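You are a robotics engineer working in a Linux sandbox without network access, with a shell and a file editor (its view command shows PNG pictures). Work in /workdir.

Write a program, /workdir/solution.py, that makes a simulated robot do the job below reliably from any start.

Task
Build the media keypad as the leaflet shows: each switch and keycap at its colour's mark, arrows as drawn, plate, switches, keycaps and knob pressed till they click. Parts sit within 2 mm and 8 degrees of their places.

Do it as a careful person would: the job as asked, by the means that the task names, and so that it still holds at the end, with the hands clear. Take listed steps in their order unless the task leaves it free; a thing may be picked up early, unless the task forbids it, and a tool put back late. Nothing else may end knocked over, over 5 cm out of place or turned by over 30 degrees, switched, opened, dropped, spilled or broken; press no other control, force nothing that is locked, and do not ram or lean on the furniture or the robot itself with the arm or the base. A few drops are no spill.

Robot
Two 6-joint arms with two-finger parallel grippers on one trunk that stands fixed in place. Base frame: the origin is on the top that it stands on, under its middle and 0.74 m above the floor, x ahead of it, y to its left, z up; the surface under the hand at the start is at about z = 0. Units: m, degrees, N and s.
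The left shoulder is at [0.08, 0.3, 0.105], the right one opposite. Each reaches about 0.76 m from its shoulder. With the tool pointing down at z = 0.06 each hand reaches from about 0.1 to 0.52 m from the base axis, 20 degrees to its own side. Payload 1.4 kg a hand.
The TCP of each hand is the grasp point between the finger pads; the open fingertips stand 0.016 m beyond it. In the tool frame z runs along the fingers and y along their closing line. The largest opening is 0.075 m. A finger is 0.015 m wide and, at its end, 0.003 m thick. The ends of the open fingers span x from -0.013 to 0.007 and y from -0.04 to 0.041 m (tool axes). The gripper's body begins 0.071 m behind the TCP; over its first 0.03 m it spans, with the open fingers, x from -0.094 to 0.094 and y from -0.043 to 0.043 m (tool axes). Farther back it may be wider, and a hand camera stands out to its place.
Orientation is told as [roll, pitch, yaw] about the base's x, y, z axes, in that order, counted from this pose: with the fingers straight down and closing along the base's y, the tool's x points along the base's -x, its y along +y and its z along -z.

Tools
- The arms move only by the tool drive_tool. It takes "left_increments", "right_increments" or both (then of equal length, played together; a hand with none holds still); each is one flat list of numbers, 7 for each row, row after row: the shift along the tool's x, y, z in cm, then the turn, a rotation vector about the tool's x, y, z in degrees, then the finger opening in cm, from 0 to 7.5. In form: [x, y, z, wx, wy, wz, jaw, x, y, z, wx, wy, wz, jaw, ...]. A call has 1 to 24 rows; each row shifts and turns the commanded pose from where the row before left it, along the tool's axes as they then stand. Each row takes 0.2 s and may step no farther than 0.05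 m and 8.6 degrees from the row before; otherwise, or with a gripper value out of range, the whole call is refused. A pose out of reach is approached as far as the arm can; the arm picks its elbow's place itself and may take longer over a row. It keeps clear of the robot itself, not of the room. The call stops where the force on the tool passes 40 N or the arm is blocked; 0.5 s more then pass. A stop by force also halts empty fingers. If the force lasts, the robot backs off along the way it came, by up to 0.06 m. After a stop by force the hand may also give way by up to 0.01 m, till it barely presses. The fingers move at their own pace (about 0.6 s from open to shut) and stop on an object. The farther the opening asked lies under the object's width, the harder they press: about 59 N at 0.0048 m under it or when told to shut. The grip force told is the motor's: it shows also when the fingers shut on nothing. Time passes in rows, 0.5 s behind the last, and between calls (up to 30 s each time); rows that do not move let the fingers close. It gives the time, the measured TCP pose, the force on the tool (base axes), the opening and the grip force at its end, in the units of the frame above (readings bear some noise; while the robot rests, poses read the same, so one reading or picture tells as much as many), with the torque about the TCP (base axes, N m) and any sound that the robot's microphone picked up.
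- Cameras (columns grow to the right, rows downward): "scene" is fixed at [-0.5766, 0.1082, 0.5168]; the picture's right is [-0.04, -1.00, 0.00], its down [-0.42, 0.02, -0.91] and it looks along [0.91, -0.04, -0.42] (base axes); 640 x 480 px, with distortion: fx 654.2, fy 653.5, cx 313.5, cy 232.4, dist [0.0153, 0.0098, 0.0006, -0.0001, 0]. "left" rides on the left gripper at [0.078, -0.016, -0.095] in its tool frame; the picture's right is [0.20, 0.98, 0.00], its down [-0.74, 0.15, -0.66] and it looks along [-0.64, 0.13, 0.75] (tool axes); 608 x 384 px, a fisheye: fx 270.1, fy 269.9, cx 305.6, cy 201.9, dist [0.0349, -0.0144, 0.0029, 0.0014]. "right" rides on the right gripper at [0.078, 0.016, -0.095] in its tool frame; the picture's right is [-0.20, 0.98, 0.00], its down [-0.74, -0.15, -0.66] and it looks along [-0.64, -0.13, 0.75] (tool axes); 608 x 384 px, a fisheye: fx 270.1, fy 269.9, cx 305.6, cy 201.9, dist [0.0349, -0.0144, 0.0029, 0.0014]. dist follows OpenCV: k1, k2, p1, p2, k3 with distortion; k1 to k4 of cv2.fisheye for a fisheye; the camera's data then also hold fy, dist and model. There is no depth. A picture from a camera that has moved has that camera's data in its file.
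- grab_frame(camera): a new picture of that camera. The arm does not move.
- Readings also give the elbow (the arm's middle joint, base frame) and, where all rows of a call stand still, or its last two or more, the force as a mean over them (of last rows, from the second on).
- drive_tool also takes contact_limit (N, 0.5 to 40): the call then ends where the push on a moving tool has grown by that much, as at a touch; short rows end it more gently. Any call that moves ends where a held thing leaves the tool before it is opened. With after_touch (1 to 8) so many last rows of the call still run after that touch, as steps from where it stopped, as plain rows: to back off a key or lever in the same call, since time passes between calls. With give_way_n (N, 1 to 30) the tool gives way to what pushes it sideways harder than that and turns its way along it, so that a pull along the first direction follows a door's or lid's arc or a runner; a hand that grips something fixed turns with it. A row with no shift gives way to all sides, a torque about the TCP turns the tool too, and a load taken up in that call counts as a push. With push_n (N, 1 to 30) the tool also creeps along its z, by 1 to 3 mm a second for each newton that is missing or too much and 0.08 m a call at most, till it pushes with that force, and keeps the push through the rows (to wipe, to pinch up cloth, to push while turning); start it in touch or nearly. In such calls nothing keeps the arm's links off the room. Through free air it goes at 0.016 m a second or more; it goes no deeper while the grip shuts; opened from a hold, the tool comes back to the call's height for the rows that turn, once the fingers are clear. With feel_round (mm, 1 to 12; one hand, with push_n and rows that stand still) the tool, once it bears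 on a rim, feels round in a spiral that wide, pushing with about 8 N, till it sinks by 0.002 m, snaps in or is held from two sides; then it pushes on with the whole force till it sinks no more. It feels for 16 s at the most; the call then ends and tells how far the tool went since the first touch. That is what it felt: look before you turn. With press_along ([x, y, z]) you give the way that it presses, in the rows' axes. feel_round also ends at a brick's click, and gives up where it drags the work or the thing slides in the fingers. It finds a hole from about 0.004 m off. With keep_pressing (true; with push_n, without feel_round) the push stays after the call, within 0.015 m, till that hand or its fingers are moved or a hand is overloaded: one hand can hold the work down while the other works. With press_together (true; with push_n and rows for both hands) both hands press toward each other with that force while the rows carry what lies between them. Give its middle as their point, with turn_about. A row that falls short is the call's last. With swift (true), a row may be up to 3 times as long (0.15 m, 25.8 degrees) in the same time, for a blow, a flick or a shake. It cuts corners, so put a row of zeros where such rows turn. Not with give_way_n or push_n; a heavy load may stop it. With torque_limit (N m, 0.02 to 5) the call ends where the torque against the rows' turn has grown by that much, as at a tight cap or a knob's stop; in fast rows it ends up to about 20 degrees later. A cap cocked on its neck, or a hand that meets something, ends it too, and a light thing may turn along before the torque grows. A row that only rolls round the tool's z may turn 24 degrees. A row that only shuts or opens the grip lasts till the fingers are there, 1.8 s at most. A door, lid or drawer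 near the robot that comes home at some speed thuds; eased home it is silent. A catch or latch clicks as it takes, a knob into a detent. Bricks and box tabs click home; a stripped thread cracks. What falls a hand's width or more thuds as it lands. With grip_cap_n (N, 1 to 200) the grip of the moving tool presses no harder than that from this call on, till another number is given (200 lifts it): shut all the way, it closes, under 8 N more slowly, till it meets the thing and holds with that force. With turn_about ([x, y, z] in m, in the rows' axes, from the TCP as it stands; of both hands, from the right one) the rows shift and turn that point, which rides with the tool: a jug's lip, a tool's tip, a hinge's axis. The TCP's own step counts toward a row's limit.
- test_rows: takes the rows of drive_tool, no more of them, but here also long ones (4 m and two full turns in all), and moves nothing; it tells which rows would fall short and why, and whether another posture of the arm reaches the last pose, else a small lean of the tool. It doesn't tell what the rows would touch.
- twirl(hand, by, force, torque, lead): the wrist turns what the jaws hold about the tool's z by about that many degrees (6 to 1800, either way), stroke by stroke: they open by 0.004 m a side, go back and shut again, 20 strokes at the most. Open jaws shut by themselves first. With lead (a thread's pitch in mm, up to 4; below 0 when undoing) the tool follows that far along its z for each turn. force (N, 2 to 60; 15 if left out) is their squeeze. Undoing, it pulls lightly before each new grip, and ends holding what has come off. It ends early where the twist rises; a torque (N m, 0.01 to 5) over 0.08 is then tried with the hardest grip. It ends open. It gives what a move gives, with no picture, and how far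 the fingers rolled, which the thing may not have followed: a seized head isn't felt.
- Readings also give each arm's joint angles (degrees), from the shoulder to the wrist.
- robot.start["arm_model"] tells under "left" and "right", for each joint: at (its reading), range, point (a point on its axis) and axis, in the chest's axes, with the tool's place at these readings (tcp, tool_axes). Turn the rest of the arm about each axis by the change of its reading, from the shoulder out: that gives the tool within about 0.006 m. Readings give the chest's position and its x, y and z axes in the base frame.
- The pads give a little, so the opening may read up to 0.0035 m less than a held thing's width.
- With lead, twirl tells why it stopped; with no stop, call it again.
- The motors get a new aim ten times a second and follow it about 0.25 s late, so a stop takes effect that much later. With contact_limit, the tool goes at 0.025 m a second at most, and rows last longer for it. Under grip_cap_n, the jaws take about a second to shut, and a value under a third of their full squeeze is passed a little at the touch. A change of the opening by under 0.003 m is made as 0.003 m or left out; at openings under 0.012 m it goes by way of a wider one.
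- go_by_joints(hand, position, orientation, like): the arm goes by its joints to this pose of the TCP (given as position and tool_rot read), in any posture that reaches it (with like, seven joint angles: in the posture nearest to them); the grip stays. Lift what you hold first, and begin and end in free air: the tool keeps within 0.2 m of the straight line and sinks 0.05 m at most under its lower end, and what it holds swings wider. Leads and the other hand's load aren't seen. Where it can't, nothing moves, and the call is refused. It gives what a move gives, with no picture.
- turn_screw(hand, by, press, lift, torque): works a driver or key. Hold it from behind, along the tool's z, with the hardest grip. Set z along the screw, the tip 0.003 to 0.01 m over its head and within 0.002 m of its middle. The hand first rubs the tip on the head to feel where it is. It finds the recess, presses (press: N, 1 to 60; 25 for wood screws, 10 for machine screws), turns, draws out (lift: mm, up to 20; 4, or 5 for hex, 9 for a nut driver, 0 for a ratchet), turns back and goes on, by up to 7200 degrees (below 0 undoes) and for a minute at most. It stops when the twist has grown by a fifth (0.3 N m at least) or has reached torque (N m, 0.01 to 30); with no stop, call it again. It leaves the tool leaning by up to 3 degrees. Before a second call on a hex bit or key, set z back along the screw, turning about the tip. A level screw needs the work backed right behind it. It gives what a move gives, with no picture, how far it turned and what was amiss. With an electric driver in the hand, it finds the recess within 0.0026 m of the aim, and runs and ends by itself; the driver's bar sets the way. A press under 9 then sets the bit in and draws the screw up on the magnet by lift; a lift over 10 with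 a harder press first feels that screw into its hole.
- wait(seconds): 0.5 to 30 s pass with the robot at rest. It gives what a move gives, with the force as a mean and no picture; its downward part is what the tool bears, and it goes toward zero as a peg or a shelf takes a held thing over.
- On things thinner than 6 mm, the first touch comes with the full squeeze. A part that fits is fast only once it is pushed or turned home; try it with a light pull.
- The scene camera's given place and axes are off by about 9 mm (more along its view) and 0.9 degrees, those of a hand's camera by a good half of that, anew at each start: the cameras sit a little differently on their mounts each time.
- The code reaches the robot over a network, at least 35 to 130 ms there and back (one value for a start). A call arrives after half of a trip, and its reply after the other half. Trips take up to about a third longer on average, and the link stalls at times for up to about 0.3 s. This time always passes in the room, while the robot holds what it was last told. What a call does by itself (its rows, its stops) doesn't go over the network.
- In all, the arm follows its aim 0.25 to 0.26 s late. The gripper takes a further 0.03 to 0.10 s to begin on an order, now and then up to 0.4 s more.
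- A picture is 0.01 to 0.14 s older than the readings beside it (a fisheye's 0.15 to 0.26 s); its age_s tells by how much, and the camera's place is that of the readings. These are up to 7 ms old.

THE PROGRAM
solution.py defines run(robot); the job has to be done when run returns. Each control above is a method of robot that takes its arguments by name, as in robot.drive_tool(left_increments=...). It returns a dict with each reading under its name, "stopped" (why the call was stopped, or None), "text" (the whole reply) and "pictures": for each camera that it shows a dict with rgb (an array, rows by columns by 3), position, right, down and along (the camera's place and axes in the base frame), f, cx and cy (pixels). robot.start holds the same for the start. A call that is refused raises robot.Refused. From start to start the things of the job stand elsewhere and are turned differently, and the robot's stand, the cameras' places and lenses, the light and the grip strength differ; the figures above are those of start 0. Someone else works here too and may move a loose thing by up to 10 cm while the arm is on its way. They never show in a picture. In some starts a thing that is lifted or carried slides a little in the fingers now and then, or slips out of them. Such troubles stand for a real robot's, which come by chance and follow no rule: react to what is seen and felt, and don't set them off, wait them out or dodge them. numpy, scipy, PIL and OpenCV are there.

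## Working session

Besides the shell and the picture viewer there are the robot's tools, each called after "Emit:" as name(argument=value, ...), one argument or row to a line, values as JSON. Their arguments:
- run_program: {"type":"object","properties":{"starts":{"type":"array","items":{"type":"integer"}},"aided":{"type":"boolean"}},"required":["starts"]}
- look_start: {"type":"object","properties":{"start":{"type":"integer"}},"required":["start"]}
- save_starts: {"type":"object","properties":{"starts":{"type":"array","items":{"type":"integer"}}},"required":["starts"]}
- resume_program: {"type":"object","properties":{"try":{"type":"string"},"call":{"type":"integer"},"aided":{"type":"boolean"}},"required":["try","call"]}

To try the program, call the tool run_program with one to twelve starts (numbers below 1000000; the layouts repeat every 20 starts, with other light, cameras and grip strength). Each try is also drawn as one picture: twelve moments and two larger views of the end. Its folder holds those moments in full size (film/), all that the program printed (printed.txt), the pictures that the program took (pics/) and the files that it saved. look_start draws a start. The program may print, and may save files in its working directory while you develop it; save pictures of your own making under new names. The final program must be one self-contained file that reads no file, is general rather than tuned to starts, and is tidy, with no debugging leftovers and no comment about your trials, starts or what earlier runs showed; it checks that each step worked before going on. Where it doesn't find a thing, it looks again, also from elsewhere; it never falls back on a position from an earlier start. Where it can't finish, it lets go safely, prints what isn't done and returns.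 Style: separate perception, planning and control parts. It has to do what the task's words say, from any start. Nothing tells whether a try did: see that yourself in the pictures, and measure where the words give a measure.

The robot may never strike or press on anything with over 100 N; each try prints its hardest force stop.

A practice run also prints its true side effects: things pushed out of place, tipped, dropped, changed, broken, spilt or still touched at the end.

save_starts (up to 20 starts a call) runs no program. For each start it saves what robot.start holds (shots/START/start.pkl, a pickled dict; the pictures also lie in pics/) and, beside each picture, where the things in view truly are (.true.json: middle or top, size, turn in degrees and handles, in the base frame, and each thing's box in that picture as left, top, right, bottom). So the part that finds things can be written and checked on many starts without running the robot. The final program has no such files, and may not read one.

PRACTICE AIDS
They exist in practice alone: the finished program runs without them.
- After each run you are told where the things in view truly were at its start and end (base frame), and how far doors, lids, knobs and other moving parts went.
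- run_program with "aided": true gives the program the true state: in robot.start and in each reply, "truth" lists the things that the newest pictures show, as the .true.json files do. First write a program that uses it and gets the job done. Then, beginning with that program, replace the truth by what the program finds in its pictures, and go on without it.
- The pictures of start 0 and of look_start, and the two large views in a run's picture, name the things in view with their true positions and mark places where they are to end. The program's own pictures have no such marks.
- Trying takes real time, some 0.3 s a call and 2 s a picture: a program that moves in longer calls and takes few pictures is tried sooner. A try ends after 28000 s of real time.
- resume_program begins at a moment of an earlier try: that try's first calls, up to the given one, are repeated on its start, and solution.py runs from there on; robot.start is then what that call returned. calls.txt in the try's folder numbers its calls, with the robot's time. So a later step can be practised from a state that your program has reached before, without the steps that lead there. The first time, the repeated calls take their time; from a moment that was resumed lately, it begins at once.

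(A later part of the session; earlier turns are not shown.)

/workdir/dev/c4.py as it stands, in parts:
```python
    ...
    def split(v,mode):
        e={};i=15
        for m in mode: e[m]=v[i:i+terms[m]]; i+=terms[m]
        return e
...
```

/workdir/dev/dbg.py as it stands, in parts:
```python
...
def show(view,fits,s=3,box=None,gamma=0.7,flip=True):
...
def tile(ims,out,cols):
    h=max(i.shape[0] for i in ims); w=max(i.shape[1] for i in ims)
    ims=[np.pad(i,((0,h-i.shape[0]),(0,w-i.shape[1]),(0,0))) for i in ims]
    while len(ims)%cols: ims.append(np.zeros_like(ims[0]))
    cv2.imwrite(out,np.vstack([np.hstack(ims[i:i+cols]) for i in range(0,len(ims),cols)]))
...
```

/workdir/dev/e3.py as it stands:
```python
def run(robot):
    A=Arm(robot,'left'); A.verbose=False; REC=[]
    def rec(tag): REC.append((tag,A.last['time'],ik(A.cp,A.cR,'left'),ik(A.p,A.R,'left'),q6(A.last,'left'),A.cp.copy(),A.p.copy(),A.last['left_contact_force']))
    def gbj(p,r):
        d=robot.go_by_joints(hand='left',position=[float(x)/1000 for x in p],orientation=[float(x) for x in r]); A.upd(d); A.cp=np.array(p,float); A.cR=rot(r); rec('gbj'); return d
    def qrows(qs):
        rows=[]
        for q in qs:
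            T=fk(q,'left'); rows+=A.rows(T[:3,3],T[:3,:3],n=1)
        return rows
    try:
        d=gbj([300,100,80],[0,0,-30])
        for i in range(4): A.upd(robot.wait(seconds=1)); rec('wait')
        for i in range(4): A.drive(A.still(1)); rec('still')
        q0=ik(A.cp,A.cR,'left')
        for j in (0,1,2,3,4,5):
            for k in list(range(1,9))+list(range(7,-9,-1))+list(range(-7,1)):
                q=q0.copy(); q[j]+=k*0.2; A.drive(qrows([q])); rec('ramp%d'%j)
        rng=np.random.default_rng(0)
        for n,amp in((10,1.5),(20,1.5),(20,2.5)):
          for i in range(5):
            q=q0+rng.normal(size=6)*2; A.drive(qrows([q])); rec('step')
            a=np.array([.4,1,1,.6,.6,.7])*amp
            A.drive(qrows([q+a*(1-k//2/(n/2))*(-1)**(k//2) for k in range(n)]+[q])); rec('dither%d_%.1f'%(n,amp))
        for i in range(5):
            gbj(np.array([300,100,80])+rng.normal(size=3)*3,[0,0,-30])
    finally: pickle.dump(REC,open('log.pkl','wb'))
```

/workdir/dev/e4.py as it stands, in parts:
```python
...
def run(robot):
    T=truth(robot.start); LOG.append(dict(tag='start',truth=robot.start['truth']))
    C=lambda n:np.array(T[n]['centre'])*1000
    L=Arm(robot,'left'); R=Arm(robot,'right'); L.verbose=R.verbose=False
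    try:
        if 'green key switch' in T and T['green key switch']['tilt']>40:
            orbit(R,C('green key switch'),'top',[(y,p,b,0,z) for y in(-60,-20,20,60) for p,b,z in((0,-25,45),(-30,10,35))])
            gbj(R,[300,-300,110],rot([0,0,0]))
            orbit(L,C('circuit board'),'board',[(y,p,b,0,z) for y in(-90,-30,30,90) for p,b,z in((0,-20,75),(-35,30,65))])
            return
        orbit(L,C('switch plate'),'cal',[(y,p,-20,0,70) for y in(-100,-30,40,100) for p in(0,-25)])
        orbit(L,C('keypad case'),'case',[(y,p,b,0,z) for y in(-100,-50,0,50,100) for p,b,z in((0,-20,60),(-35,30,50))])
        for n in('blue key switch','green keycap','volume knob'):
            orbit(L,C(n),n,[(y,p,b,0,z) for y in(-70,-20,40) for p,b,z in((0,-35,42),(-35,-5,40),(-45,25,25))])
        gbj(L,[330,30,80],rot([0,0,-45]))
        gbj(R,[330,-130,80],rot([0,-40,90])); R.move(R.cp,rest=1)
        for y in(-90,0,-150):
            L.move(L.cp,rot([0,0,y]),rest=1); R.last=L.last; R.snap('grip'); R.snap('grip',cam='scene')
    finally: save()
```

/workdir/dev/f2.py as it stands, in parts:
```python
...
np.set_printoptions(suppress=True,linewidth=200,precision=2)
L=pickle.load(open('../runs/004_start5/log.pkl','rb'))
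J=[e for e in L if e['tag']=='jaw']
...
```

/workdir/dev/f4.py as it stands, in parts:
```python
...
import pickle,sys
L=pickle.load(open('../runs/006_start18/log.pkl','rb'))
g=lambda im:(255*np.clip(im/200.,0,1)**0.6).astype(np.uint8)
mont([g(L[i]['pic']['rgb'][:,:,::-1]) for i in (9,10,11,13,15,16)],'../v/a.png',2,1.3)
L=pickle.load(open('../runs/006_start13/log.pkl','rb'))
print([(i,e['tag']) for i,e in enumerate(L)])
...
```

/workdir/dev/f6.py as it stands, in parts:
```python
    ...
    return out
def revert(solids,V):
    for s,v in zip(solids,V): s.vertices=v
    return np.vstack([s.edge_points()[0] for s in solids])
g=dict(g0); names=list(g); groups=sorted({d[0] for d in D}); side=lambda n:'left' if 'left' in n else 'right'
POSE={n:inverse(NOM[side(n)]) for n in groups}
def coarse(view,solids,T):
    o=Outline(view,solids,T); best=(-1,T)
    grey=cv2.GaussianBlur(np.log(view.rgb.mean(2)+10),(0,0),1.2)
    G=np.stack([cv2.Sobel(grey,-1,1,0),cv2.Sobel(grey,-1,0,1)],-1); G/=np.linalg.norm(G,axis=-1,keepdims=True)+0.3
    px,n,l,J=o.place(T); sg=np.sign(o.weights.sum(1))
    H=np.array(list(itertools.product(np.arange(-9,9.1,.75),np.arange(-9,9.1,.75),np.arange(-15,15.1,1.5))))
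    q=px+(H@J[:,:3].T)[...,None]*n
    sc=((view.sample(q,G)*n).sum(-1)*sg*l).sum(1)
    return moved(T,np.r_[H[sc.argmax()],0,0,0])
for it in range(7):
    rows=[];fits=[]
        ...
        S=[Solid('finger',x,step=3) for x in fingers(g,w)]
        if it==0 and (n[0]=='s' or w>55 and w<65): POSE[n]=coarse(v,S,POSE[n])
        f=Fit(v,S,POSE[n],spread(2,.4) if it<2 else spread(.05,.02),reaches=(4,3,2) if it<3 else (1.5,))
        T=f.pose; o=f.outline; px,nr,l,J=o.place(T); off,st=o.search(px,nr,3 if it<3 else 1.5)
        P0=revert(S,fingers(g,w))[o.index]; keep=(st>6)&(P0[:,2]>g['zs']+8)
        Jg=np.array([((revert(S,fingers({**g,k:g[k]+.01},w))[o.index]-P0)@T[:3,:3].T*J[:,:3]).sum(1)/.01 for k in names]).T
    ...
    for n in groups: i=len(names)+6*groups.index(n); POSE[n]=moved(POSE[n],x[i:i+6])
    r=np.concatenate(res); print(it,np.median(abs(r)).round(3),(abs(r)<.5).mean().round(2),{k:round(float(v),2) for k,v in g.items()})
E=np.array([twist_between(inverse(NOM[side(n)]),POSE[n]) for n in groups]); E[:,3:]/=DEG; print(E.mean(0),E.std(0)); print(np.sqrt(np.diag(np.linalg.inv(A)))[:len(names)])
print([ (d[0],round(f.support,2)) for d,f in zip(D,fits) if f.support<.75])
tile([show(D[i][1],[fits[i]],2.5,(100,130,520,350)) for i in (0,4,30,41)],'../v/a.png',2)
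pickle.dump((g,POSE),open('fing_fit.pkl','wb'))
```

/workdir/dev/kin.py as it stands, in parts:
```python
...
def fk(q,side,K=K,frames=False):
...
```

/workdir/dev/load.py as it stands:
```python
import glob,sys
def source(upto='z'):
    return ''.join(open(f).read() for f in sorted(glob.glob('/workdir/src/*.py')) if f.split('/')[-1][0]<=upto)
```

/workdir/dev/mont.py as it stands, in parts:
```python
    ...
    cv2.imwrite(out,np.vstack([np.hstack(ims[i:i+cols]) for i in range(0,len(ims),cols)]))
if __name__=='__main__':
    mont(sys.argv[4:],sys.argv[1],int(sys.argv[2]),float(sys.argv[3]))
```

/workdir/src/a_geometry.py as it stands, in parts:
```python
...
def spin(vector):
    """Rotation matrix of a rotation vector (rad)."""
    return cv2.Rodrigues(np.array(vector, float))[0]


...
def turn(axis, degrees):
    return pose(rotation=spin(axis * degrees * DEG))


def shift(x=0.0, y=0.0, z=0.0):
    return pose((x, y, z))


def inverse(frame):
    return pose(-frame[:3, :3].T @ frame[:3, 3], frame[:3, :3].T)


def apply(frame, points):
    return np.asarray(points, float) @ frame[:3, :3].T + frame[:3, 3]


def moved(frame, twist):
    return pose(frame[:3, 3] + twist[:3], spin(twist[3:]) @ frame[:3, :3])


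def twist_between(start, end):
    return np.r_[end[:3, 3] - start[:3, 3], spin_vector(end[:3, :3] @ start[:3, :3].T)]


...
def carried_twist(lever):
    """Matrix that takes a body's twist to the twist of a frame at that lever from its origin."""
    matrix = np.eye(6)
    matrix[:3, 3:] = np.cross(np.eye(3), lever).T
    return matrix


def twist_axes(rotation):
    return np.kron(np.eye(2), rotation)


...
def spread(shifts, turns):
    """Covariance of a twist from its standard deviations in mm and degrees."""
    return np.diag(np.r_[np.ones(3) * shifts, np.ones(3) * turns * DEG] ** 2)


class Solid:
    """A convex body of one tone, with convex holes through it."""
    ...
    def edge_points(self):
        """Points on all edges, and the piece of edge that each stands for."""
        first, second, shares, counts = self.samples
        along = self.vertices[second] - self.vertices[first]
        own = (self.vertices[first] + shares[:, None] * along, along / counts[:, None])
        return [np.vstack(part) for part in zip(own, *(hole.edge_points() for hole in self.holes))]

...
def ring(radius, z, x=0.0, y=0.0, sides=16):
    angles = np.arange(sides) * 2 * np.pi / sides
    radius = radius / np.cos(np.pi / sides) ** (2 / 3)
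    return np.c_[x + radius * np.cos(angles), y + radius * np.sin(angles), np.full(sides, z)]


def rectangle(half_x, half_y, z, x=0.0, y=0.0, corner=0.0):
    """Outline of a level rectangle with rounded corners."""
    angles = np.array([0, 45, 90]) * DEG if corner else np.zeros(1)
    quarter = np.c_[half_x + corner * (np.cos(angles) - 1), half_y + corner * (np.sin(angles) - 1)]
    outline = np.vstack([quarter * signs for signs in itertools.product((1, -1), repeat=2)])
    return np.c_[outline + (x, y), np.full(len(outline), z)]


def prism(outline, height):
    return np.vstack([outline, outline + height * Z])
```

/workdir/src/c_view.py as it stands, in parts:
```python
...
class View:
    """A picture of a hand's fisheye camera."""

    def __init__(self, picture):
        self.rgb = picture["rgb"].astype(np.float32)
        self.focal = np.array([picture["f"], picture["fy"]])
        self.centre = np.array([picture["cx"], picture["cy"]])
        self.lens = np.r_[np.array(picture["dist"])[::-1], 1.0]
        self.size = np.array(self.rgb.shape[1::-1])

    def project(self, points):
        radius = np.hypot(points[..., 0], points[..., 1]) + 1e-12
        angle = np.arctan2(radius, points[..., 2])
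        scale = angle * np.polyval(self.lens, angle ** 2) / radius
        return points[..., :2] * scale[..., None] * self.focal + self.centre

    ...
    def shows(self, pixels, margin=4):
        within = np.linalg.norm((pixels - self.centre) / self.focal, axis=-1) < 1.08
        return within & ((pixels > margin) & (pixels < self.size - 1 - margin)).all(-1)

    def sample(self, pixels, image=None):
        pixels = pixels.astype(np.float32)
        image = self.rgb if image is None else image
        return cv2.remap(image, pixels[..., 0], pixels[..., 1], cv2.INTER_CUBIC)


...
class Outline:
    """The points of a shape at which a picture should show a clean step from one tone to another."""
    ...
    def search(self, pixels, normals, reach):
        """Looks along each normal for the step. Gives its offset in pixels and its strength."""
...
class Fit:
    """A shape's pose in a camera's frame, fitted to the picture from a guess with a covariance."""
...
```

View /workdir/v/a.png

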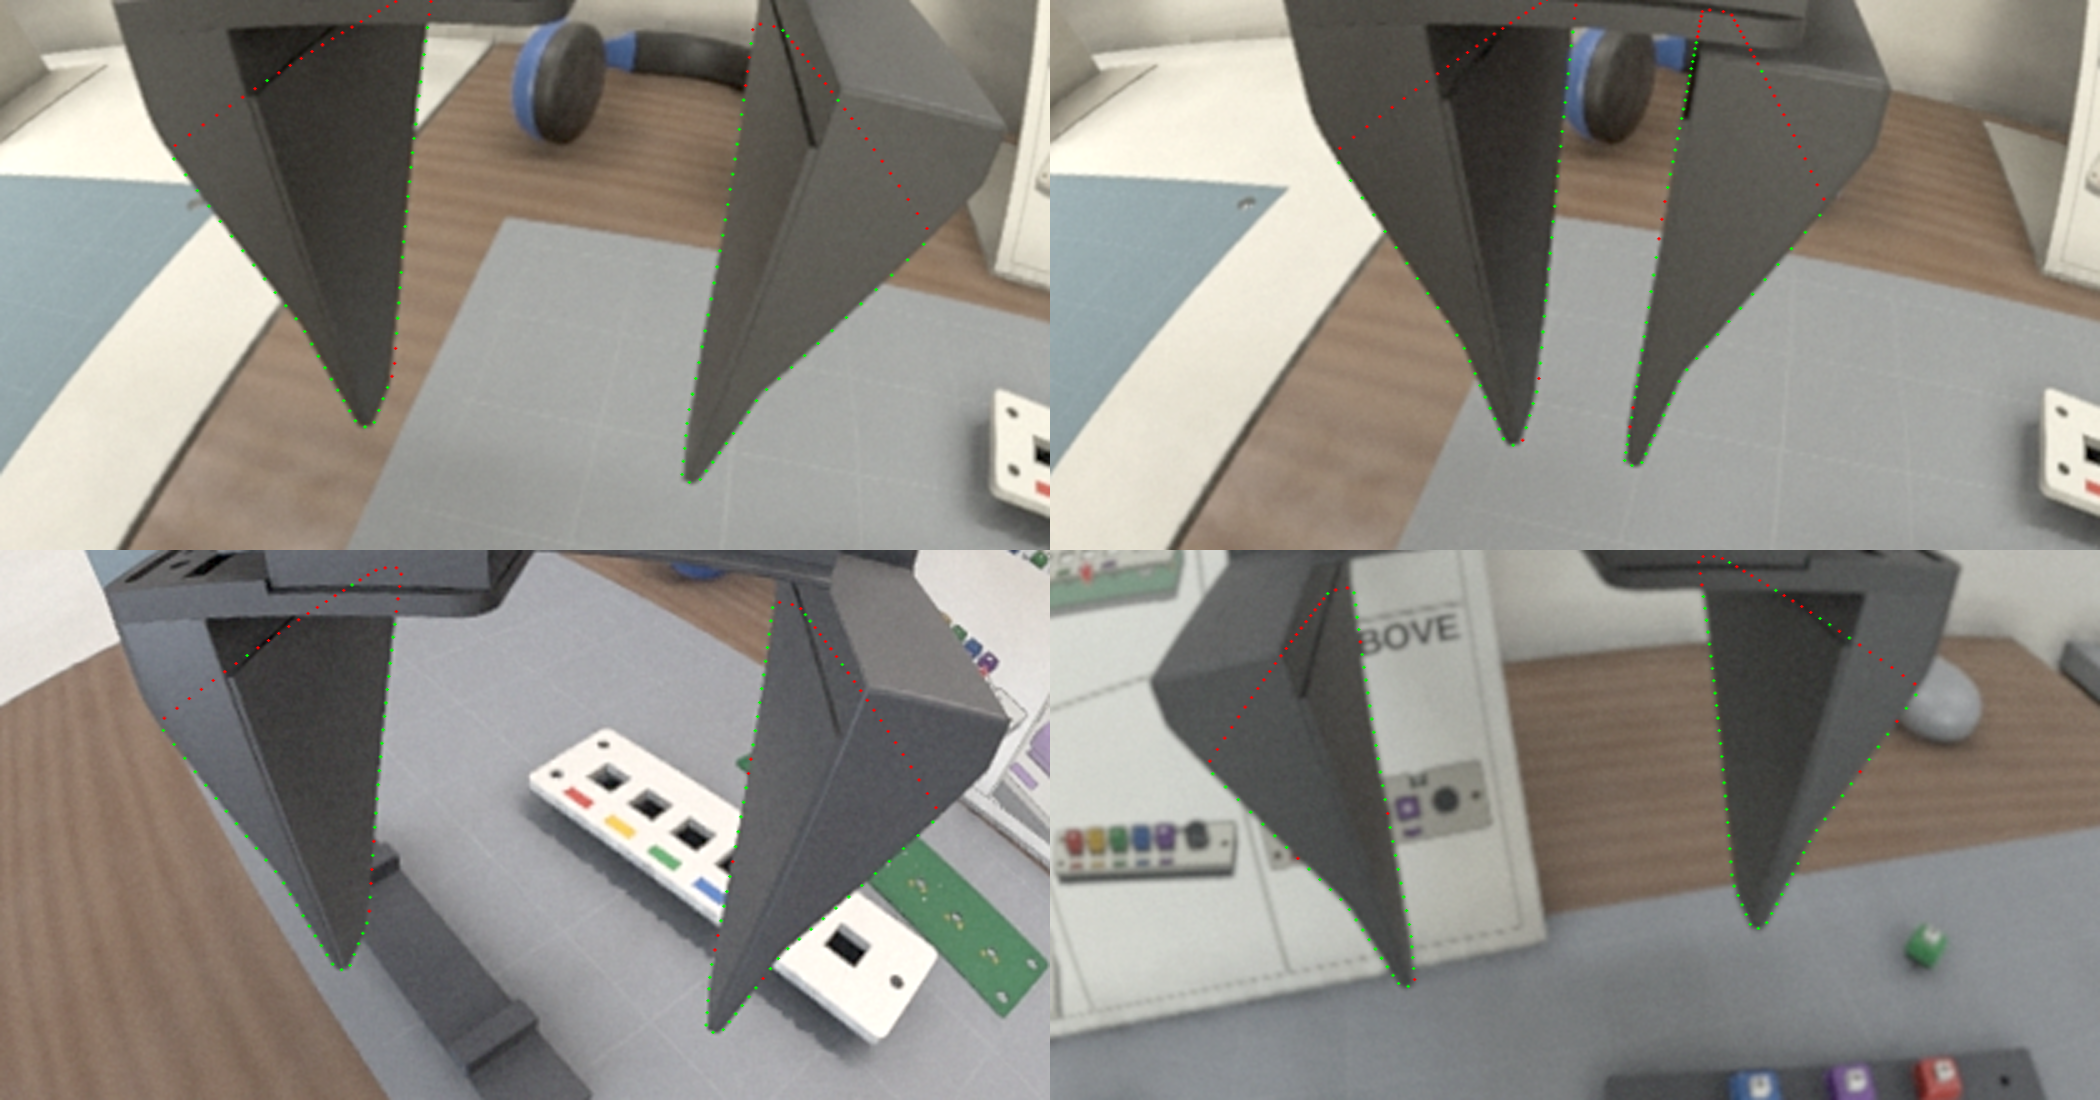

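```bash
cd /workdir/dev; python - <<'E'
import re
s=open('../src/c_view.py').read()
s=s.replace("self.size = np.array(self.rgb.shape[1::-1])","self.size = np.array([self.rgb.shape[1], self.centre[1] + 0.38 * self.focal[1]])")
s=s.replace('"""A picture of a hand\'s fisheye camera."""','"""A picture of a hand\'s fisheye camera, down to the row where the gripper\'s body begins."""')
open('../src/c_view.py','w').write(s)
s=open('f6.py').read()
a=s.index('g0=dict'); b=s.index('def revert')
s=s[:a]+'''g0=dict(xf=7.2,zt=14.4,t=2.75,xb=-5.5,zc=13.5,xk=7.3,yk=7.5,zk=-12.5,xs=7.4,ys=23.,zs=-50.,xq=-60.,xp=7.4,y0=-.2,y1=2.6,xkb=-28.5,yi=1.,yt=27.,xm=-13.,ym=.1)
def fingers(g,w):
    out=[]
    for s in(1,-1):
        kink=[(g['xk'],g['yk'],g['zk']),(g['xk'],g['yi'],g['zk']),(g['xkb'],g['yi'],g['zk']),(g['xkb'],4,g['zk'])]
        tip=[(g['xf'],g['y0'],g['zt']),(g['xf'],g['t'],g['zt']),(g['xb'],g['y0'],g['zc']),(g['xb'],g['t'],g['zc']),(g['xm'],g['ym'],6.)]
        top=[(g['xs'],g['ys'],g['zs']),(g['xs'],g['y1'],g['zs']),(g['xq'],g['y1'],g['zs']),(g['xq'],8,g['zs'])]
        end=[(g['xs'],g['yt'],-75),(g['xs'],g['y1']+1,-75),(g['xq']-20,g['y1']+1,-75),(g['xq']-20,12,-75)]
        out+=[np.array(p)*[1,s,1]+[0,s*w/2,0] for p in (tip+kink,kink+top,top+end)]
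    return out
'''+s[b:]
s=s.replace("&(P0[:,2]>g['zs']+8)","").replace("if it==0 and","if 0 and").replace("def coarse","POSE=pickle.load(open('fing_fit.pkl','rb'))[1]\ndef coarse").replace("open('fing_fit.pkl','wb')","open('fing_fit2.pkl','wb')").replace("range(7)","range(1,9)").replace("round(f.support,2)","round(float(f.support),2)").replace("print(it,np","it>6 and print(it,np").replace("<.75]","<.8]")
open('f7.py','w').write(s)
E
time python f7.py
```

```text
[ 78.05 -16.24 -94.77] [-34.36 -27.98  74.72]
[ 77.83  16.1  -94.91] [-29.49 -36.25  96.86]
7 0.088 0.97 {'xf': 5.3, 'zt': 18.87, 't': 2.78, 'xb': -5.48, 'zc': 18.91, 'xk': 5.47, 'yk': 7.52, 'zk': -8.34, 'xs': 5.38, 'ys': 25.25, 'zs': -50.49, 'xq': -67.86, 'xp': 7.4, 'y0': 0.02, 'y1': 3.4, 'xkb': -30.27, 'yi': 0.86, 'yt': 24.75, 'xm': -17.32, 'ym': 0.03}
8 0.088 0.97 {'xf': 5.29, 'zt': 18.9, 't': 2.78, 'xb': -5.49, 'zc': 18.94, 'xk': 5.46, 'yk': 7.52, 'zk': -8.3, 'xs': 5.37, 'ys': 25.24, 'zs': -50.46, 'xq': -67.87, 'xp': 7.4, 'y0': 0.02, 'y1': 3.4, 'xkb': -30.28, 'yi': 0.86, 'yt': 24.78, 'xm': -17.35, 'ym': 0.03}
[-0.5   1.49 -4.16  0.05 -0.19  0.1 ] [3.61 3.18 6.15 0.28 0.29 0.33]
[0.44 0.2  0.02 0.44 0.2  0.44 0.02 0.2  0.44 0.03 0.2  0.47 2.   0.01 0.02 0.44 0.01 0.08 0.49 0.02]
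[]
real	0m7.026s
user	0m7.102s
sys	0m0.216s
```

```bash
cd /workdir/src; cat > b_shapes.py <<'E'
# ======================================================================================
# The parts and the robot, as known beforehand
# ======================================================================================
# The keypad's x points toward the knob and the colour marks lie at -y. Each part's origin
# is the middle of its lowest face when it stands as it will in the keypad.

COLOURS = ("red", "yellow", "green", "blue", "purple")
KEY_X = dict(zip(COLOURS, (-64, -41, -18, 5, 28)))
KNOB_X = 58
PINS = ((-81, 15), (-81, -15), (81, 0))
G = dict(cl=88, cw=23, cb=1, ct=11, cr=13.5, nr=4, nz=13.5, pr=2.4, pz=21, ptr=1.0, pt=24, rl=72, ry=15.5, rw=3.5, cc=2,
         bl=88, bw=24, bt=1.6, bc=3, bh=2.85, bk=2.3, eh=6, ez=7, sr=3, sz=20,
         pl=89, pw=26, pc=4, win=7.25, ph=2.85, mw=7.03, mh=3.02, my=-19, n0=34, n1=46, ny=15,
         por=1.9, poz=3.3, lo0=6.6, lo1=6.95, loc=1.5, fz=8.3, fl=7.8, fc=0.6, ft=0.8, h0=7.3, h1=6.5, hc=1.5, hz=15, st=3.1, stc=0.8, stz=18.6,
         k0=9, k1=7.3, kc0=1.5, kc1=2, kz=12, dot=2.8, sq=2.5, t0=-2.5, t1=3.5, th=3.2, d0=-4, d1=0, d2=0, d3=4, dh=2.6,
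         kr=11, kh=16, kt=10.6, kth=15.4)


def bore(radius, height, x, y=0):
    return prism(ring(radius, 0, x, y, 12), height)


def case_shape():
    solids = [Solid("black", prism(rectangle(G['cl'], G['cw'], G['cb'], corner=G['cc']), G['ct'] - G['cb']), step=4)]
    solids += [Solid("black", prism(rectangle(G['rl'], G['rw'], G['ct'], y=y), G['cr'] - G['ct']), step=8) for y in (-G['ry'], G['ry'])]
    for x, y in PINS:
        solids.append(Solid("brass", prism(ring(G['nr'], G['ct'], x, y, 12), G['nz'] - G['ct'])))
        solids.append(Solid("brass", np.vstack([ring(G['pr'], G['nz'], x, y, 12), ring(G['pr'], G['pz'], x, y, 12), ring(G['ptr'], G['pt'], x, y, 12)])))
    return solids


def board_shape():
    holes = [bore(G['bh'], G['bt'], *pin) for pin in PINS] + [bore(G['bk'], G['bt'], x) for x in KEY_X.values()]
    return [Solid("board", prism(rectangle(G['bl'], G['bw'], 0, corner=G['bc']), G['bt']), holes, step=4),
            Solid("steel", prism(rectangle(G['eh'], G['eh'], G['bt'], KNOB_X), G['ez'] - G['bt'])),
            Solid("steel", prism(ring(G['sr'], G['ez'], KNOB_X, 0, 12), G['sz'] - G['ez'])),
            Solid("steel", prism(rectangle(4.5, 3.7, G['bt'], 40, 20.5), 3.2), step=3)]


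def plate_shape():
    holes = [bore(G['ph'], 5, *pin) for pin in PINS]
    holes += [prism(rectangle(G['win'], G['win'], 0, x), 5) for x in (*KEY_X.values(), KNOB_X)]
    holes.append(prism(rectangle((G['n1'] - G['n0']) / 2, 6, 0, (G['n1'] + G['n0']) / 2, G['ny'] + 6), 5))
    marks = [Solid(colour, prism(rectangle(G['mw'], G['mh'], 5, x, G['my']), 0.05), step=3) for colour, x in KEY_X.items()]
    return [Solid("white", prism(rectangle(G['pl'], G['pw'], 0, corner=G['pc']), 5), holes, step=4), *marks]


def taper(low_half, low_z, high_half, high_z, corner):
    return np.vstack([rectangle(low_half, low_half, low_z, corner=corner), rectangle(high_half, high_half, high_z, corner=corner)])


def switch_shape(colour):
    return [Solid("black", prism(ring(G['por'], 0, sides=8), G['poz'])),
            Solid("black", taper(G['lo0'], G['poz'], G['lo1'], G['fz'], G['loc'])),
            Solid(colour, taper(G['fl'], G['fz'], G['fl'], G['fz'] + G['ft'], G['fc'])),
            Solid(colour, taper(G['h0'], G['fz'] + G['ft'], G['h1'], G['hz'], G['hc'])),
            Solid("white", taper(G['st'], G['hz'], G['st'], G['stz'], G['stc']), step=1.2)]


def keycap_shape(colour):
    top = G['kz']

    def arrow(back, tip, half):
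        return np.array([(back, -half, top), (back, half, top), (tip, 0, top)])

    double = [arrow(G['d0'], G['d1'], G['dh']), arrow(G['d2'], G['d3'], G['dh'])]
    signs = {"red": [ring(G['dot'], top, sides=12)], "yellow": [part * (-1, 1, 1) for part in double],
             "green": [arrow(G['t0'], G['t1'], G['th'])], "blue": double, "purple": [rectangle(G['sq'], G['sq'], top)]}
    body = np.vstack([rectangle(G['k0'], G['k0'], 0, corner=G['kc0']), rectangle(G['k1'], G['k1'], top, corner=G['kc1'])])
    return [Solid(colour, body), *(Solid("white", prism(sign, 0.05), step=1.2) for sign in signs[colour])]


def knob_shape():
    return [Solid("black", np.vstack([ring(G['kr'], 0, sides=24), ring(G['kr'], G['kth'], sides=24), ring(G['kt'], G['kh'], sides=24)]), step=2.5)]


# One finger in the tool's frame, with its pad at y = 0: its cross sections from tip to root.
TIP_X, TIP_Z = 1.5, 15.5
FINGER = ([(6.9, 0, TIP_Z), (6.9, 2.8, TIP_Z), (-3.9, 0, TIP_Z), (-3.9, 2.8, TIP_Z), (-15.7, 0, 2.6)],
          [(7.05, 0.86, -11.7), (7.05, 7.5, -11.7), (-28.7, 0.86, -11.7), (-28.7, 4, -11.7)],
          [(7, 3.4, -53.9), (7, 25.2, -53.9), (-66.3, 3.4, -53.9), (-66.3, 8, -53.9)],
          [(7, 4.4, -78.4), (7, 25, -78.4), (-86, 4.4, -78.4), (-86, 12, -78.4)])


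def fingers_shape(opening):
    return [Solid("finger", (np.array(low + high) + opening / 2 * Y) * (1, side, 1), step=3)
            for side in (1, -1) for low, high in zip(FINGER, FINGER[1:])]


class Chain:
    """The links of one arm: swivel, shoulder, elbow, wrist pitch, wrist yaw and roll."""

    LOW = np.array([-148, -88, 2, -88, 2, -118.0])
    HIGH = np.array([173, 118, 175, 88, 178, 118.0])
    SHOULDER = np.array([20, 0, 105.0])
    UPPER, FORE, BEND, WRIST = 264.0, 252.25, 13.77, 74.5
    TOOL = np.array([44, 0, 165.9])

    def __init__(self, side):
        self.sign = 1 if side == "right" else -1
        self.foot = np.array([60, -self.sign * 300.0, 0])

    def links(self, joints):
        """Shoulder, elbow, both wrist points, and the tool's pose."""
        swivel, shoulder, elbow, pitch, yaw, roll = joints * DEG
        heading = spin(Z * self.sign * swivel)
        slopes = np.cumsum([shoulder, elbow - self.BEND * DEG, pitch + self.BEND * DEG])
        steps = np.c_[np.sin(slopes), np.zeros(3), np.cos(slopes)] * [[self.UPPER], [self.FORE], [self.WRIST]]
        points = np.cumsum(np.vstack([self.SHOULDER, steps]), 0) @ heading.T + self.foot
        axes = heading @ spin(Y * slopes[2]) @ spin(X * self.sign * (yaw - np.pi / 2)) @ spin(Z * self.sign * roll)
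        return points, pose(points[3] + axes @ self.TOOL, axes)

    def tool(self, joints):
        return self.links(joints)[1]

    def joints(self, tools):
        """Joint angles for one tool pose or a stack of them; NaN where out of reach."""
        axes = tools[..., :3, :3]
        wrist = tools[..., :3, 3] - axes @ self.TOOL - self.foot
        swivel = np.arctan2(wrist[..., 1], wrist[..., 0])
        cos, sin = np.cos(swivel)[..., None], np.sin(swivel)[..., None]
        ahead = cos * axes[..., 0, :] + sin * axes[..., 1, :]
        aside = cos * axes[..., 1, :] - sin * axes[..., 0, :]
        slope = np.arctan2(ahead[..., 2], axes[..., 2, 2]) % (2 * np.pi)
        out = np.hypot(wrist[..., 0], wrist[..., 1]) - self.SHOULDER[0] - self.WRIST * np.sin(slope)
        up = wrist[..., 2] - self.SHOULDER[2] - self.WRIST * np.cos(slope)
        fold = (out ** 2 + up ** 2 - self.UPPER ** 2 - self.FORE ** 2) / (2 * self.UPPER * self.FORE)
        fold = np.arccos(np.where(np.abs(fold) < 1, fold, np.nan))
        shoulder = np.arctan2(out, up) - np.arctan2(self.FORE * np.sin(fold), self.UPPER + self.FORE * np.cos(fold))
        elbow = fold + self.BEND * DEG
        yaw = np.pi / 2 - self.sign * np.arcsin(aside[..., 2].clip(-1, 1))
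        roll = self.sign * np.arctan2(aside[..., 0], aside[..., 1])
        return np.stack([self.sign * swivel, shoulder, elbow, slope - shoulder - elbow, yaw, roll], -1) / DEG

    def margin(self, tools):
        """Degrees left to the nearest joint limit or to a stretched elbow."""
        joints = self.joints(tools)
        low = np.maximum(self.LOW, (-180, -180, self.BEND + 12, -180, 0, -180))
        return np.nan_to_num(np.minimum(joints - low, self.HIGH - joints).min(-1), nan=-90)


E
cat > d_belief.py <<'E'
# ======================================================================================
# Perception: what is believed about the arms and the parts
# ======================================================================================

POINTING_DOWN = np.diag([-1.0, 1.0, -1.0])


def read_pose(reply, side):
    axes = Rotation.from_euler("xyz", reply[side + "_tool_rot"], degrees=True).as_matrix()
    return pose(np.array(reply[side + "_position"]) * 1000, axes @ POINTING_DOWN)


class Belief:
    """One Kalman filter over the arms' errors and the parts' poses. Each member owns a block of it."""

    def __init__(self):
        self.members = []
        self.covariance = np.zeros((0, 0))

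    def join(self, member, covariance):
        size = len(self.covariance)
        member.block = np.arange(size, size + len(covariance))
        self.members.append(member)
        self.covariance = np.pad(self.covariance, (0, len(covariance)))
        self.loosen(member.block, covariance)

    def blank(self):
        return np.zeros((6, len(self.covariance)))

    def loosen(self, block, covariance):
        self.covariance[np.ix_(block, block)] += covariance

    def replace(self, block, jacobian, covariance):
        """Makes a block a linear function of the whole state, plus noise."""
        change = np.eye(len(self.covariance))
        change[block] = jacobian
        self.covariance = change @ self.covariance @ change.T
        self.loosen(block, covariance)

    def doubt(self, jacobian):
        return jacobian @ self.covariance @ jacobian.T

    def learn(self, jacobian, information, gradient):
        """Takes in a measurement of jacobian @ state, given as information and information @ miss."""
        gain = self.covariance @ jacobian.T @ np.linalg.inv(np.eye(len(jacobian)) + information @ self.doubt(jacobian))
        change = gain @ gradient
        self.covariance = self.covariance - gain @ information @ jacobian @ self.covariance
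        self.covariance = (self.covariance + self.covariance.T) / 2
        for member in self.members:
            member.correct(change[member.block])


class Hand:
    """Where a hand and its camera truly are, given what the motors read.

    Its state is an offset and a gain for each joint, the play of the swivel, a wobble for
    whatever these leave unexplained near the present posture, and the camera's seat.
    """

    USUAL = np.array([0, 40, 90, 55, 90, 0.0])
    WOBBLE = spread(0.5, 0.15)
    PLAY = 0.15

    def __init__(self, belief, side, start):
        self.belief, self.side, self.chain = belief, side, Chain(side)
        self.reading = read_pose(start, side)
        self.opening = start[side + "_grip_width"] * 1000
        self.fingers = fingers_shape(self.opening)
        picture = start["pictures"][side]
        axes = Rotation.from_matrix(np.array([picture[key] for key in ("right", "down", "along")]).T)
        self.seat = inverse(self.reading) @ pose(np.array(picture["position"]) * 1000, axes.as_matrix())
        self.errors = np.r_[np.zeros(12), self.PLAY]
        self.wobble = np.zeros(6)
        self.slack = 0.0
        belief.join(self, np.diag(np.r_[np.full(6, 2.0), np.full(6, 0.015), 0.05, np.zeros(12)] ** 2))
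        belief.loosen(self.block[13:19], self.WOBBLE)
        belief.loosen(self.block[19:], spread(5, 0.35))

    def correct(self, change):
        self.errors += change[:13]
        self.wobble += change[13:19]
        self.seat = moved(self.seat, change[19:])

    def read(self, reply):
        before, self.reading = self.reading, read_pose(reply, self.side)
        opening = reply[self.side + "_grip_width"] * 1000
        if abs(opening - self.opening) > 0.15:
            self.opening, self.fingers = opening, fingers_shape(opening)
        distance, angle = gap(before, self.reading)
        if distance > 0.25 or angle > 0.15:
            swivel = self.chain.joints(self.reading)[0] - self.chain.joints(before)[0]
            self.slack = np.clip(self.slack - swivel / self.PLAY, -1, 1)
            keep = np.exp(-0.03 - distance / 200 - angle / 60)
            self.wobble *= keep
            fade = self.belief.blank()
            fade[:, self.block[13:19]] = keep * np.eye(6)
            self.belief.replace(self.block[13:19], fade, (1 - keep ** 2) * self.WOBBLE)

    def _true_pose(self, joints, errors):
        joints = joints + errors[:6] + errors[6:12] * (joints - self.USUAL)
        joints[0] += errors[12] * self.slack
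        return moved(self.chain.tool(joints), self.wobble)

    @property
    def pose(self):
        return self._true_pose(self.chain.joints(self.reading), self.errors)

    @property
    def camera(self):
        return self.pose @ self.seat

    def joints_for(self, tools):
        """What the joints should read for the tool to be truly at a pose."""
        joints = self.chain.joints(tools)
        return self.USUAL + (joints - self.errors[:6] - self.USUAL) / (1 + self.errors[6:12])

    def jacobian(self):
        """The tool's twist per change of the state."""
        joints, here, jacobian = self.chain.joints(self.reading), self.pose, self.belief.blank()
        for index, nudge in zip(self.block, 1e-4 * np.eye(13)):
            jacobian[:, index] = twist_between(here, self._true_pose(joints, self.errors + nudge)) / 1e-4
        jacobian[:, self.block[13:19]] = np.eye(6)
        return jacobian

    def riding(self, frame, block):
        """Pose and Jacobian in the room of a frame that rides on the tool."""
        tool = self.pose
        jacobian = carried_twist(tool[:3, :3] @ frame[:3, 3]) @ self.jacobian()
        jacobian[:, block] = twist_axes(tool[:3, :3])
        return tool @ frame, jacobian


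def relative(base, other):
    """Pose and Jacobian of one frame in another, from those of both in the room."""
    (base_pose, base_jacobian), (other_pose, other_jacobian) = base, other
    difference = other_jacobian - carried_twist(other_pose[:3, 3] - base_pose[:3, 3]) @ base_jacobian
    return inverse(base_pose) @ other_pose, twist_axes(base_pose[:3, :3].T) @ difference


class Part:
    """A part of the keypad. Its frame is told in the room, or in the tool of the hand that holds it."""

    def __init__(self, belief, name, solids):
        self.belief, self.name, self.solids = belief, name, solids
        self.frame = self.holder = None
        belief.join(self, np.zeros((6, 6)))

    def correct(self, change):
        if self.frame is not None:
            self.frame = moved(self.frame, change)

    @property
    def pose(self):
        return self.holder.pose @ self.frame if self.holder else self.frame

    def located(self):
        if self.holder:
            return self.holder.riding(self.frame, self.block)
        jacobian = self.belief.blank()
        jacobian[:, self.block] = np.eye(6)
        return self.frame, jacobian

    def put(self, frame, covariance):
        self.frame, self.holder = frame, None
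        self.belief.replace(self.block, self.belief.blank(), covariance)

    def pass_to(self, hand, covariance):
        """Tells the part in another hand's frame, or in the room's."""
        place = self.located()
        self.frame, jacobian = relative((hand.pose, hand.jacobian()), place) if hand else place
        self.holder = hand
        self.belief.replace(self.block, jacobian, covariance)


E
cd ../dev; cat > t1.py <<'E'
from load import *; exec(source('b')); 
import kin
rng=np.random.default_rng(0)
for side in('left','right'):
    c=Chain(side)
    for i in range(3):
        q=np.array([0,40,90,40,90,0])+rng.uniform(-30,30,6)
        print(abs(c.tool(q)-kin.fk(q,side)).max().round(6),abs(c.joints(c.tool(q))-q).max().round(6),c.margin(c.tool(q)))
E
python t1.py
```

```text
0.0 0.0 36.68841143617172
0.0 0.0 21.895654572733932
0.0 0.0 66.2092646590068
0.0 0.0 35.92918026872779
0.0 0.0 19.14987967342624
0.0 0.0 34.710699588355084
```

```bash
cd /workdir/src; cat >> c_view.py <<'E'
SCATTER = np.vstack([np.zeros(6), np.random.default_rng(0).standard_normal((1499, 6))])


def hunt(view, solids, guess, covariance, others=()):
    """Coarse to fine search for the pose, within a covariance, whose outline meets the most steps."""
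    outline = Outline(view, solids, guess, others)
    if len(outline) < 6:
        return guess
    _, normals, _, jacobian = outline.place(guess)
    root = np.linalg.cholesky(covariance + spread(1e-3, 1e-3))
    width = np.sqrt(((jacobian @ root) ** 2).sum(1).mean())
    few = slice(None, None, 1 + len(outline) // 90)
    while width > 1.0:
        reach = max(1.2, 0.25 * width)
        image = cv2.GaussianBlur(view.rgb, (0, 0), 0.6 * reach)
        twists = 1.3 * SCATTER @ root.T
        levers = outline.points[few] @ guess[:3, :3].T
        pixels = view.project(guess[:3, 3] + levers + twists[:, None, :3] + np.cross(twists[:, None, 3:], levers))
        across = reach * normals[few]
        steps = ((view.sample(pixels + across, image) - view.sample(pixels - across, image)) * outline.weights[few]).sum(-1)
        scores = (steps / (np.abs(steps) + 15) * view.shows(pixels)).mean(1) - 0.002 * (SCATTER ** 2).sum(1)
        guess = moved(guess, twists[scores.argmax()])
        root, width = 0.35 * root, 0.35 * width
    return guess


E
cd ../dev; cat > replay.py <<'E'
from load import *; exec(source('d')); exec(open('dbg.py').read())
import time
HEIGHT={'keypad case':24,'circuit board':20,'switch plate':5,'volume knob':16}
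def shape(n):
    return {'keypad case':case_shape,'circuit board':board_shape,'switch plate':plate_shape,'volume knob':knob_shape}.get(n,lambda:(switch_shape if 'switch' in n else keycap_shape)(n.split()[0]))()
def replay(path,verbose=False):
    L=pickle.load(open(path,'rb')); B=Belief(); hands={}; parts={}; out=[]
    for k,e in enumerate(L):
        s=e['side']
        if e['tag']=='grip' or (e['tag'] in('jaw','small') and k%4): continue
        if s not in hands: hands[s]=Hand(B,s,{**e['read'],'pictures':{s:e['pic']}})
        h=hands[s]; h.read(e['read']); v=View(e['pic'])
        cam=lambda:h.riding(h.seat,h.block[19:])
        def learn(f,guess,jac,floor):
            soft=np.linalg.inv(np.eye(6)+f.information@floor)
            B.learn(jac,soft@f.information,soft@(f.gradient+f.information@twist_between(guess,f.pose)))
        guess,jac=relative(cam(),(h.pose,h.jacobian())); C=B.doubt(jac)
        f=Fit(v,h.fingers,guess,C+spread(.1,.05),start=hunt(v,h.fingers,guess,C))
        if f.support>.6: learn(f,guess,jac,spread(.1,.05))
        for t in e['truth'] or []:
            n=t['name']
            if not(n in HEIGHT or n.split()[0] in COLOURS): continue
            c=np.array(t['centre'])*1000
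            if n not in parts or np.linalg.norm(parts[n].c-c)>2:
                if t['tilt']>12: continue
                p=parts.get(n) or Part(B,n,shape(n)); parts[n]=p; p.c=c; hh=HEIGHT.get(n,18.6 if 'switch' in n else 12)
                on=abs(c[2]-hh/2)<.8 and t['tilt']==0
                p.put(shift(c[0],c[1],0 if on else c[2]-hh/2)@turn(Z,t['yaw']),spread([.4,.4,.1 if on else .6],[.2 if t['tilt']==0 else t['tilt']]*2+[.5]))
        fits=[]
        for n,p in sorted(parts.items(),key=lambda x:(x[0] not in HEIGHT or 'knob' in x[0],np.linalg.norm(x[1].pose[:3,3]-h.camera[:3,3]))):
            guess,jac=relative(cam(),p.located()); C=B.doubt(jac); d=np.linalg.norm(guess[:3,3]); big=p.solids[0].radius>50
            if d>(400 if big else 260) or not v.shows(v.project(guess[:3,3]),-40 if big else 8): continue
            others=[(h.fingers,inverse(h.seat))]+[(o.solids,inverse(h.camera)@o.pose) for o in parts.values() if o is not p and np.linalg.norm(o.pose[:3,3]-p.pose[:3,3])<120]
            floor=spread(.15,.1) if big else spread(.3,1)
            t0=time.time(); f=Fit(v,p.solids,guess,C+floor,others,hunt(v,p.solids,guess,C,others))
            if f.length==0: continue
            dv=twist_between(guess,f.pose); m=dv@np.linalg.solve(C+floor,dv)
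            ok=f.support>(.3 if 'case' in n else .45) and m<40 and f.length>(150 if big else 40)
            if ok: learn(f,guess,jac,floor)
            if verbose: print(k,n,'d%.0f len%.0f sup%.2f m%.1f t%.2f'%(d,f.length,f.support,m,time.time()-t0),ok)
            if ok: out.append(dict(path=path,k=k,name=n,view=v,pose=f.pose,guess=guess,cov=C,others=others,support=f.support,d=d,m=m,fit=f))
    return out,hands,parts
if __name__=='__main__':
    ALL=[]
    for r in('006_start18','006_start13','004_start5','004_start14','004_start10'):
        t0=time.time(); out,hands,parts=replay(f'../runs/{r}/log.pkl'); ALL+=out
        print(r,len(out),round(time.time()-t0),{s:h.errors for s,h in hands.items()})
    for n in sorted({o['name'] for o in ALL}):
        O=[o for o in ALL if o['name']==n]; print(n,len(O),np.median([o['support'] for o in O]).round(2),np.median([o['m'] for o in O]).round(1))
    for o in ALL: o['fit']=None
    pickle.dump(ALL,open('obs.pkl','wb'))
E
OMP_NUM_THREADS=1 python replay.py
```

```text
Traceback (most recent call last):
  File "/workdir/dev/replay.py", line 46, in <module>
    t0=time.time(); out,hands,parts=replay(f'../runs/{r}/log.pkl'); ALL+=out
                                    ~~~~~~^^^^^^^^^^^^^^^^^^^^^^^^
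  File "/workdir/dev/replay.py", line 9, in replay
    s=e['side']
      ~^^^^^^^^
KeyError: 'side'
```

```bash
cd /workdir/dev; sed -i "s/        s=e\['side'\]/        if 'side' not in e: continue\n        s=e['side']/" replay.py; OMP_NUM_THREADS=1 python replay.py
```

```text
006_start18 100 5 {'left': array([-1.05,  1.25, -2.43,  3.41, -0.95,  0.56, -0.03, -0.02,  0.01,  0.  , -0.01, -0.  ,  0.04])}
006_start13 46 2 {'right': array([ 0.57,  0.13,  1.27, -1.61,  1.07,  1.52,  0.01,  0.02, -0.01, -0.04, -0.02, -0.  ,  0.09]), 'left': array([-0.3 ,  1.82, -3.14,  3.01, -1.43, -1.61, -0.03, -0.04,  0.02,  0.04,  0.02,  0.  ,  0.12])}
004_start5 98 7 {'left': array([-0.14, -0.3 ,  0.65, -0.7 ,  0.97,  2.99,  0.02,  0.01, -0.  , -0.01, -0.01, -0.  ,  0.13]), 'right': array([-1.  ,  1.49, -0.92,  1.81,  0.4 ,  1.81,  0.01,  0.  ,  0.02,  0.  , -0.01, -0.  ,  0.16])}
004_start14 52 3 {'left': array([ 0.33,  0.38, -1.47,  1.63,  0.92, -1.61, -0.02, -0.03,  0.01, -0.  , -0.  ,  0.  ,  0.12])}
004_start10 62 3 {'left': array([ 0.64, -0.34,  0.77, -1.32,  1.12,  0.02,  0.02,  0.02, -0.  , -0.02, -0.01, -0.01,  0.12])}
blue key switch 25 0.8 7.1
blue keycap 5 0.83 6.0
circuit board 38 0.84 2.9
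green keycap 6 0.83 2.1
keypad case 67 0.89 3.0
purple key switch 22 0.76 5.6
purple keycap 3 0.88 7.7
red key switch 7 0.79 14.7
red keycap 7 0.86 26.8
switch plate 134 0.97 5.2
volume knob 14 0.99 12.0
yellow key switch 21 0.79 5.4
yellow keycap 9 0.83 18.3
```

```bash
cd /workdir/dev; cat > tune.py <<'E'
import sys,os
from replay import *
import replay as RP
G=RP.G
if os.path.exists('G.pkl'): G.update({k:v for k,v in pickle.load(open('G.pkl','rb')).items() if k in G})
FIX=set(sys.argv[2].split(',')) if len(sys.argv)>2 else set()
RUNS=[f'../runs/{r}/log.pkl' for r in('006_start18','006_start13','004_start5','004_start14','004_start10')]
def pts(base,new):
    import copy; out=[]
    for a,b in zip(base,new):
        c=copy.copy(a); c.vertices=b.vertices; c.holes=[]
        for ha,hb in zip(a.holes,b.holes): h=copy.copy(ha); h.vertices=hb.vertices; c.holes.append(h)
        out.append(c.edge_points()[0])
    return np.vstack(out)
def tune(ALL):
    names=[k for k in G if k not in FIX]; D={}; S={}
    for n in {o['name'] for o in ALL}:
        S[n]=shape(n); P0=pts(S[n],S[n]); D[n]=[]
        for k in names:
            G[k]+=.01; D[n].append((pts(S[n],shape(n))-P0)/.01); G[k]-=.01
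        D[n]=np.array(D[n])
    rows=[]
    for o in ALL:
        n=o['name']; ol=Outline(o['view'],S[n],o['pose'],o['others'])
        if len(ol)<6 or o['d']>260: continue
        px,nr,l,J=ol.place(o['pose']); off,st=ol.search(px,nr,2)
        Jg=((D[n][:,ol.index]@o['pose'][:3,:3].T)*J[:,:3]).sum(-1).T
        rows.append((J,Jg,off,l.clip(0,5)/3/(.2**2+(3/(st+1e-3))**2)*(st>6),np.linalg.inv(o['cov']+spread(.15,.1)),twist_between(o['guess'],o['pose']),n))
    x=np.zeros(len(names)); ys=[np.zeros(6) for r in rows]
    for sc in(2,1.5,1,.7,.5):
        A=np.eye(len(names))/.5**2; b=np.zeros(len(names)); keep=[]
        for (J,Jg,off,w,Pi,dr,n),y in zip(rows,ys):
            w=w/(1+((off-Jg@x-J@y)/sc)**2)**2
            Ayy=np.linalg.inv(J.T@(w[:,None]*J)+Pi); Axy=Jg.T@(w[:,None]*J); by=J.T@(w*off)-Pi@dr
            A+=Jg.T@(w[:,None]*Jg)-Axy@Ayy@Axy.T; b+=Jg.T@(w*off)-Axy@Ayy@by; keep.append((Ayy,Axy,by))
        x=np.linalg.solve(A,b); ys=[a@(by-c.T@x) for a,c,by in keep]
    for k,d in zip(names,x): G[k]=float(G[k]+np.clip(d,-.8,.8))
    return dict(zip(names,np.sqrt(np.diag(np.linalg.inv(A)))))
if __name__=='__main__':
  for it in range(int(sys.argv[1])):
    ALL=[o for r in RUNS for o in replay(r)[0]]
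    sd=tune(ALL); pickle.dump(G,open('G.pkl','wb'))
  for n in sorted({o['name'] for o in ALL}):
    O=[o for o in ALL if o['name']==n]; print(n,len(O),np.median([o['support'] for o in O]).round(2),np.median([o['m'] for o in O]).round(1),end='; ')
  print(); print(' '.join(f'{k}={G[k]:.2f}({s:.2f})' for k,s in sd.items()))
  for o in ALL: o['fit']=None
  pickle.dump(ALL,open('obs.pkl','wb'))
E
OMP_NUM_THREADS=1 python tune.py 5 poz,por,lo0; cat > vw.py <<'E'
import sys
from replay import *
import replay as RP
RP.G.update({k:v for k,v in pickle.load(open('G.pkl','rb')).items() if k in RP.G})
ALL=pickle.load(open('obs.pkl','rb')); ims=[]
for pat,n,half,s in eval(sys.argv[1]):
    O=sorted([o for o in ALL if pat in o['name']],key=lambda o:o['d'])[:n]
    for o in O:
        f=Fit(o['view'],shape(o['name']),o['pose'],spread(.1,.1),o['others'],reaches=(1.5,)); u,v=o['view'].project(apply(o['pose'],[0,0,8])).astype(int)
        ims.append(show(o['view'],[f],s,(u-half[0],v-half[1],u+half[0],v+half[1])))
tile(ims,'../v/a.png',int(sys.argv[2]))
E
python vw.py "[('key switch',8,(30,30),6),('keycap',8,(30,30),6)]" 4
```

```text
blue key switch 24 0.89 9.0; blue keycap 7 0.96 4.6; circuit board 40 0.84 1.7; green keycap 8 0.93 2.7; keypad case 66 0.9 3.1; purple key switch 23 0.84 3.4; purple keycap 3 0.97 17.9; red key switch 7 0.86 4.6; red keycap 9 0.99 22.1; switch plate 134 0.97 4.9; volume knob 20 1.0 7.4; yellow key switch 21 0.86 3.5; yellow keycap 8 0.95 6.1; 
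cl=86.24(0.14) cw=22.81(0.14) cb=0.08(0.15) ct=10.20(0.15) cr=13.56(0.16) nr=3.60(0.04) nz=13.42(0.16) pr=2.03(0.02) pz=20.03(0.19) ptr=0.05(0.22) pt=23.77(0.46) rl=72.63(0.22) ry=14.90(0.11) rw=3.09(0.14) cc=-0.24(0.15) bl=87.91(0.04) bw=23.93(0.02) bt=0.98(0.06) bc=2.96(0.11) bh=2.93(0.03) bk=2.21(0.02) eh=5.82(0.05) ez=6.22(0.13) sr=2.92(0.07) sz=16.99(0.18) pl=88.96(0.01) pw=26.02(0.00) pc=3.48(0.02) win=7.21(0.00) ph=2.94(0.01) mw=6.96(0.00) mh=2.95(0.00) my=-18.98(0.00) n0=34.00(0.01) n1=46.04(0.01) ny=15.04(0.01) lo1=6.93(0.03) loc=0.89(0.05) fz=7.59(0.01) fl=7.72(0.01) fc=1.07(0.05) ft=0.95(0.05) h0=7.67(0.02) h1=6.56(0.01) hc=1.81(0.05) hz=13.94(0.01) st=2.78(0.01) stc=1.27(0.04) stz=17.89(0.02) k0=9.15(0.02) k1=7.68(0.02) kc0=2.26(0.07) kc1=1.65(0.07) kz=10.90(0.03) dot=3.11(0.03) sq=2.85(0.10) t0=-2.13(0.08) t1=3.40(0.23) th=4.05(0.16) d0=-4.02(0.03) d1=-0.29(0.07) d2=0.27(0.04) d3=4.07(0.07) dh=2.88(0.06) kr=10.60(0.02) kh=14.85(0.04) kt=10.69(0.02) kth=14.93(0.03)
```

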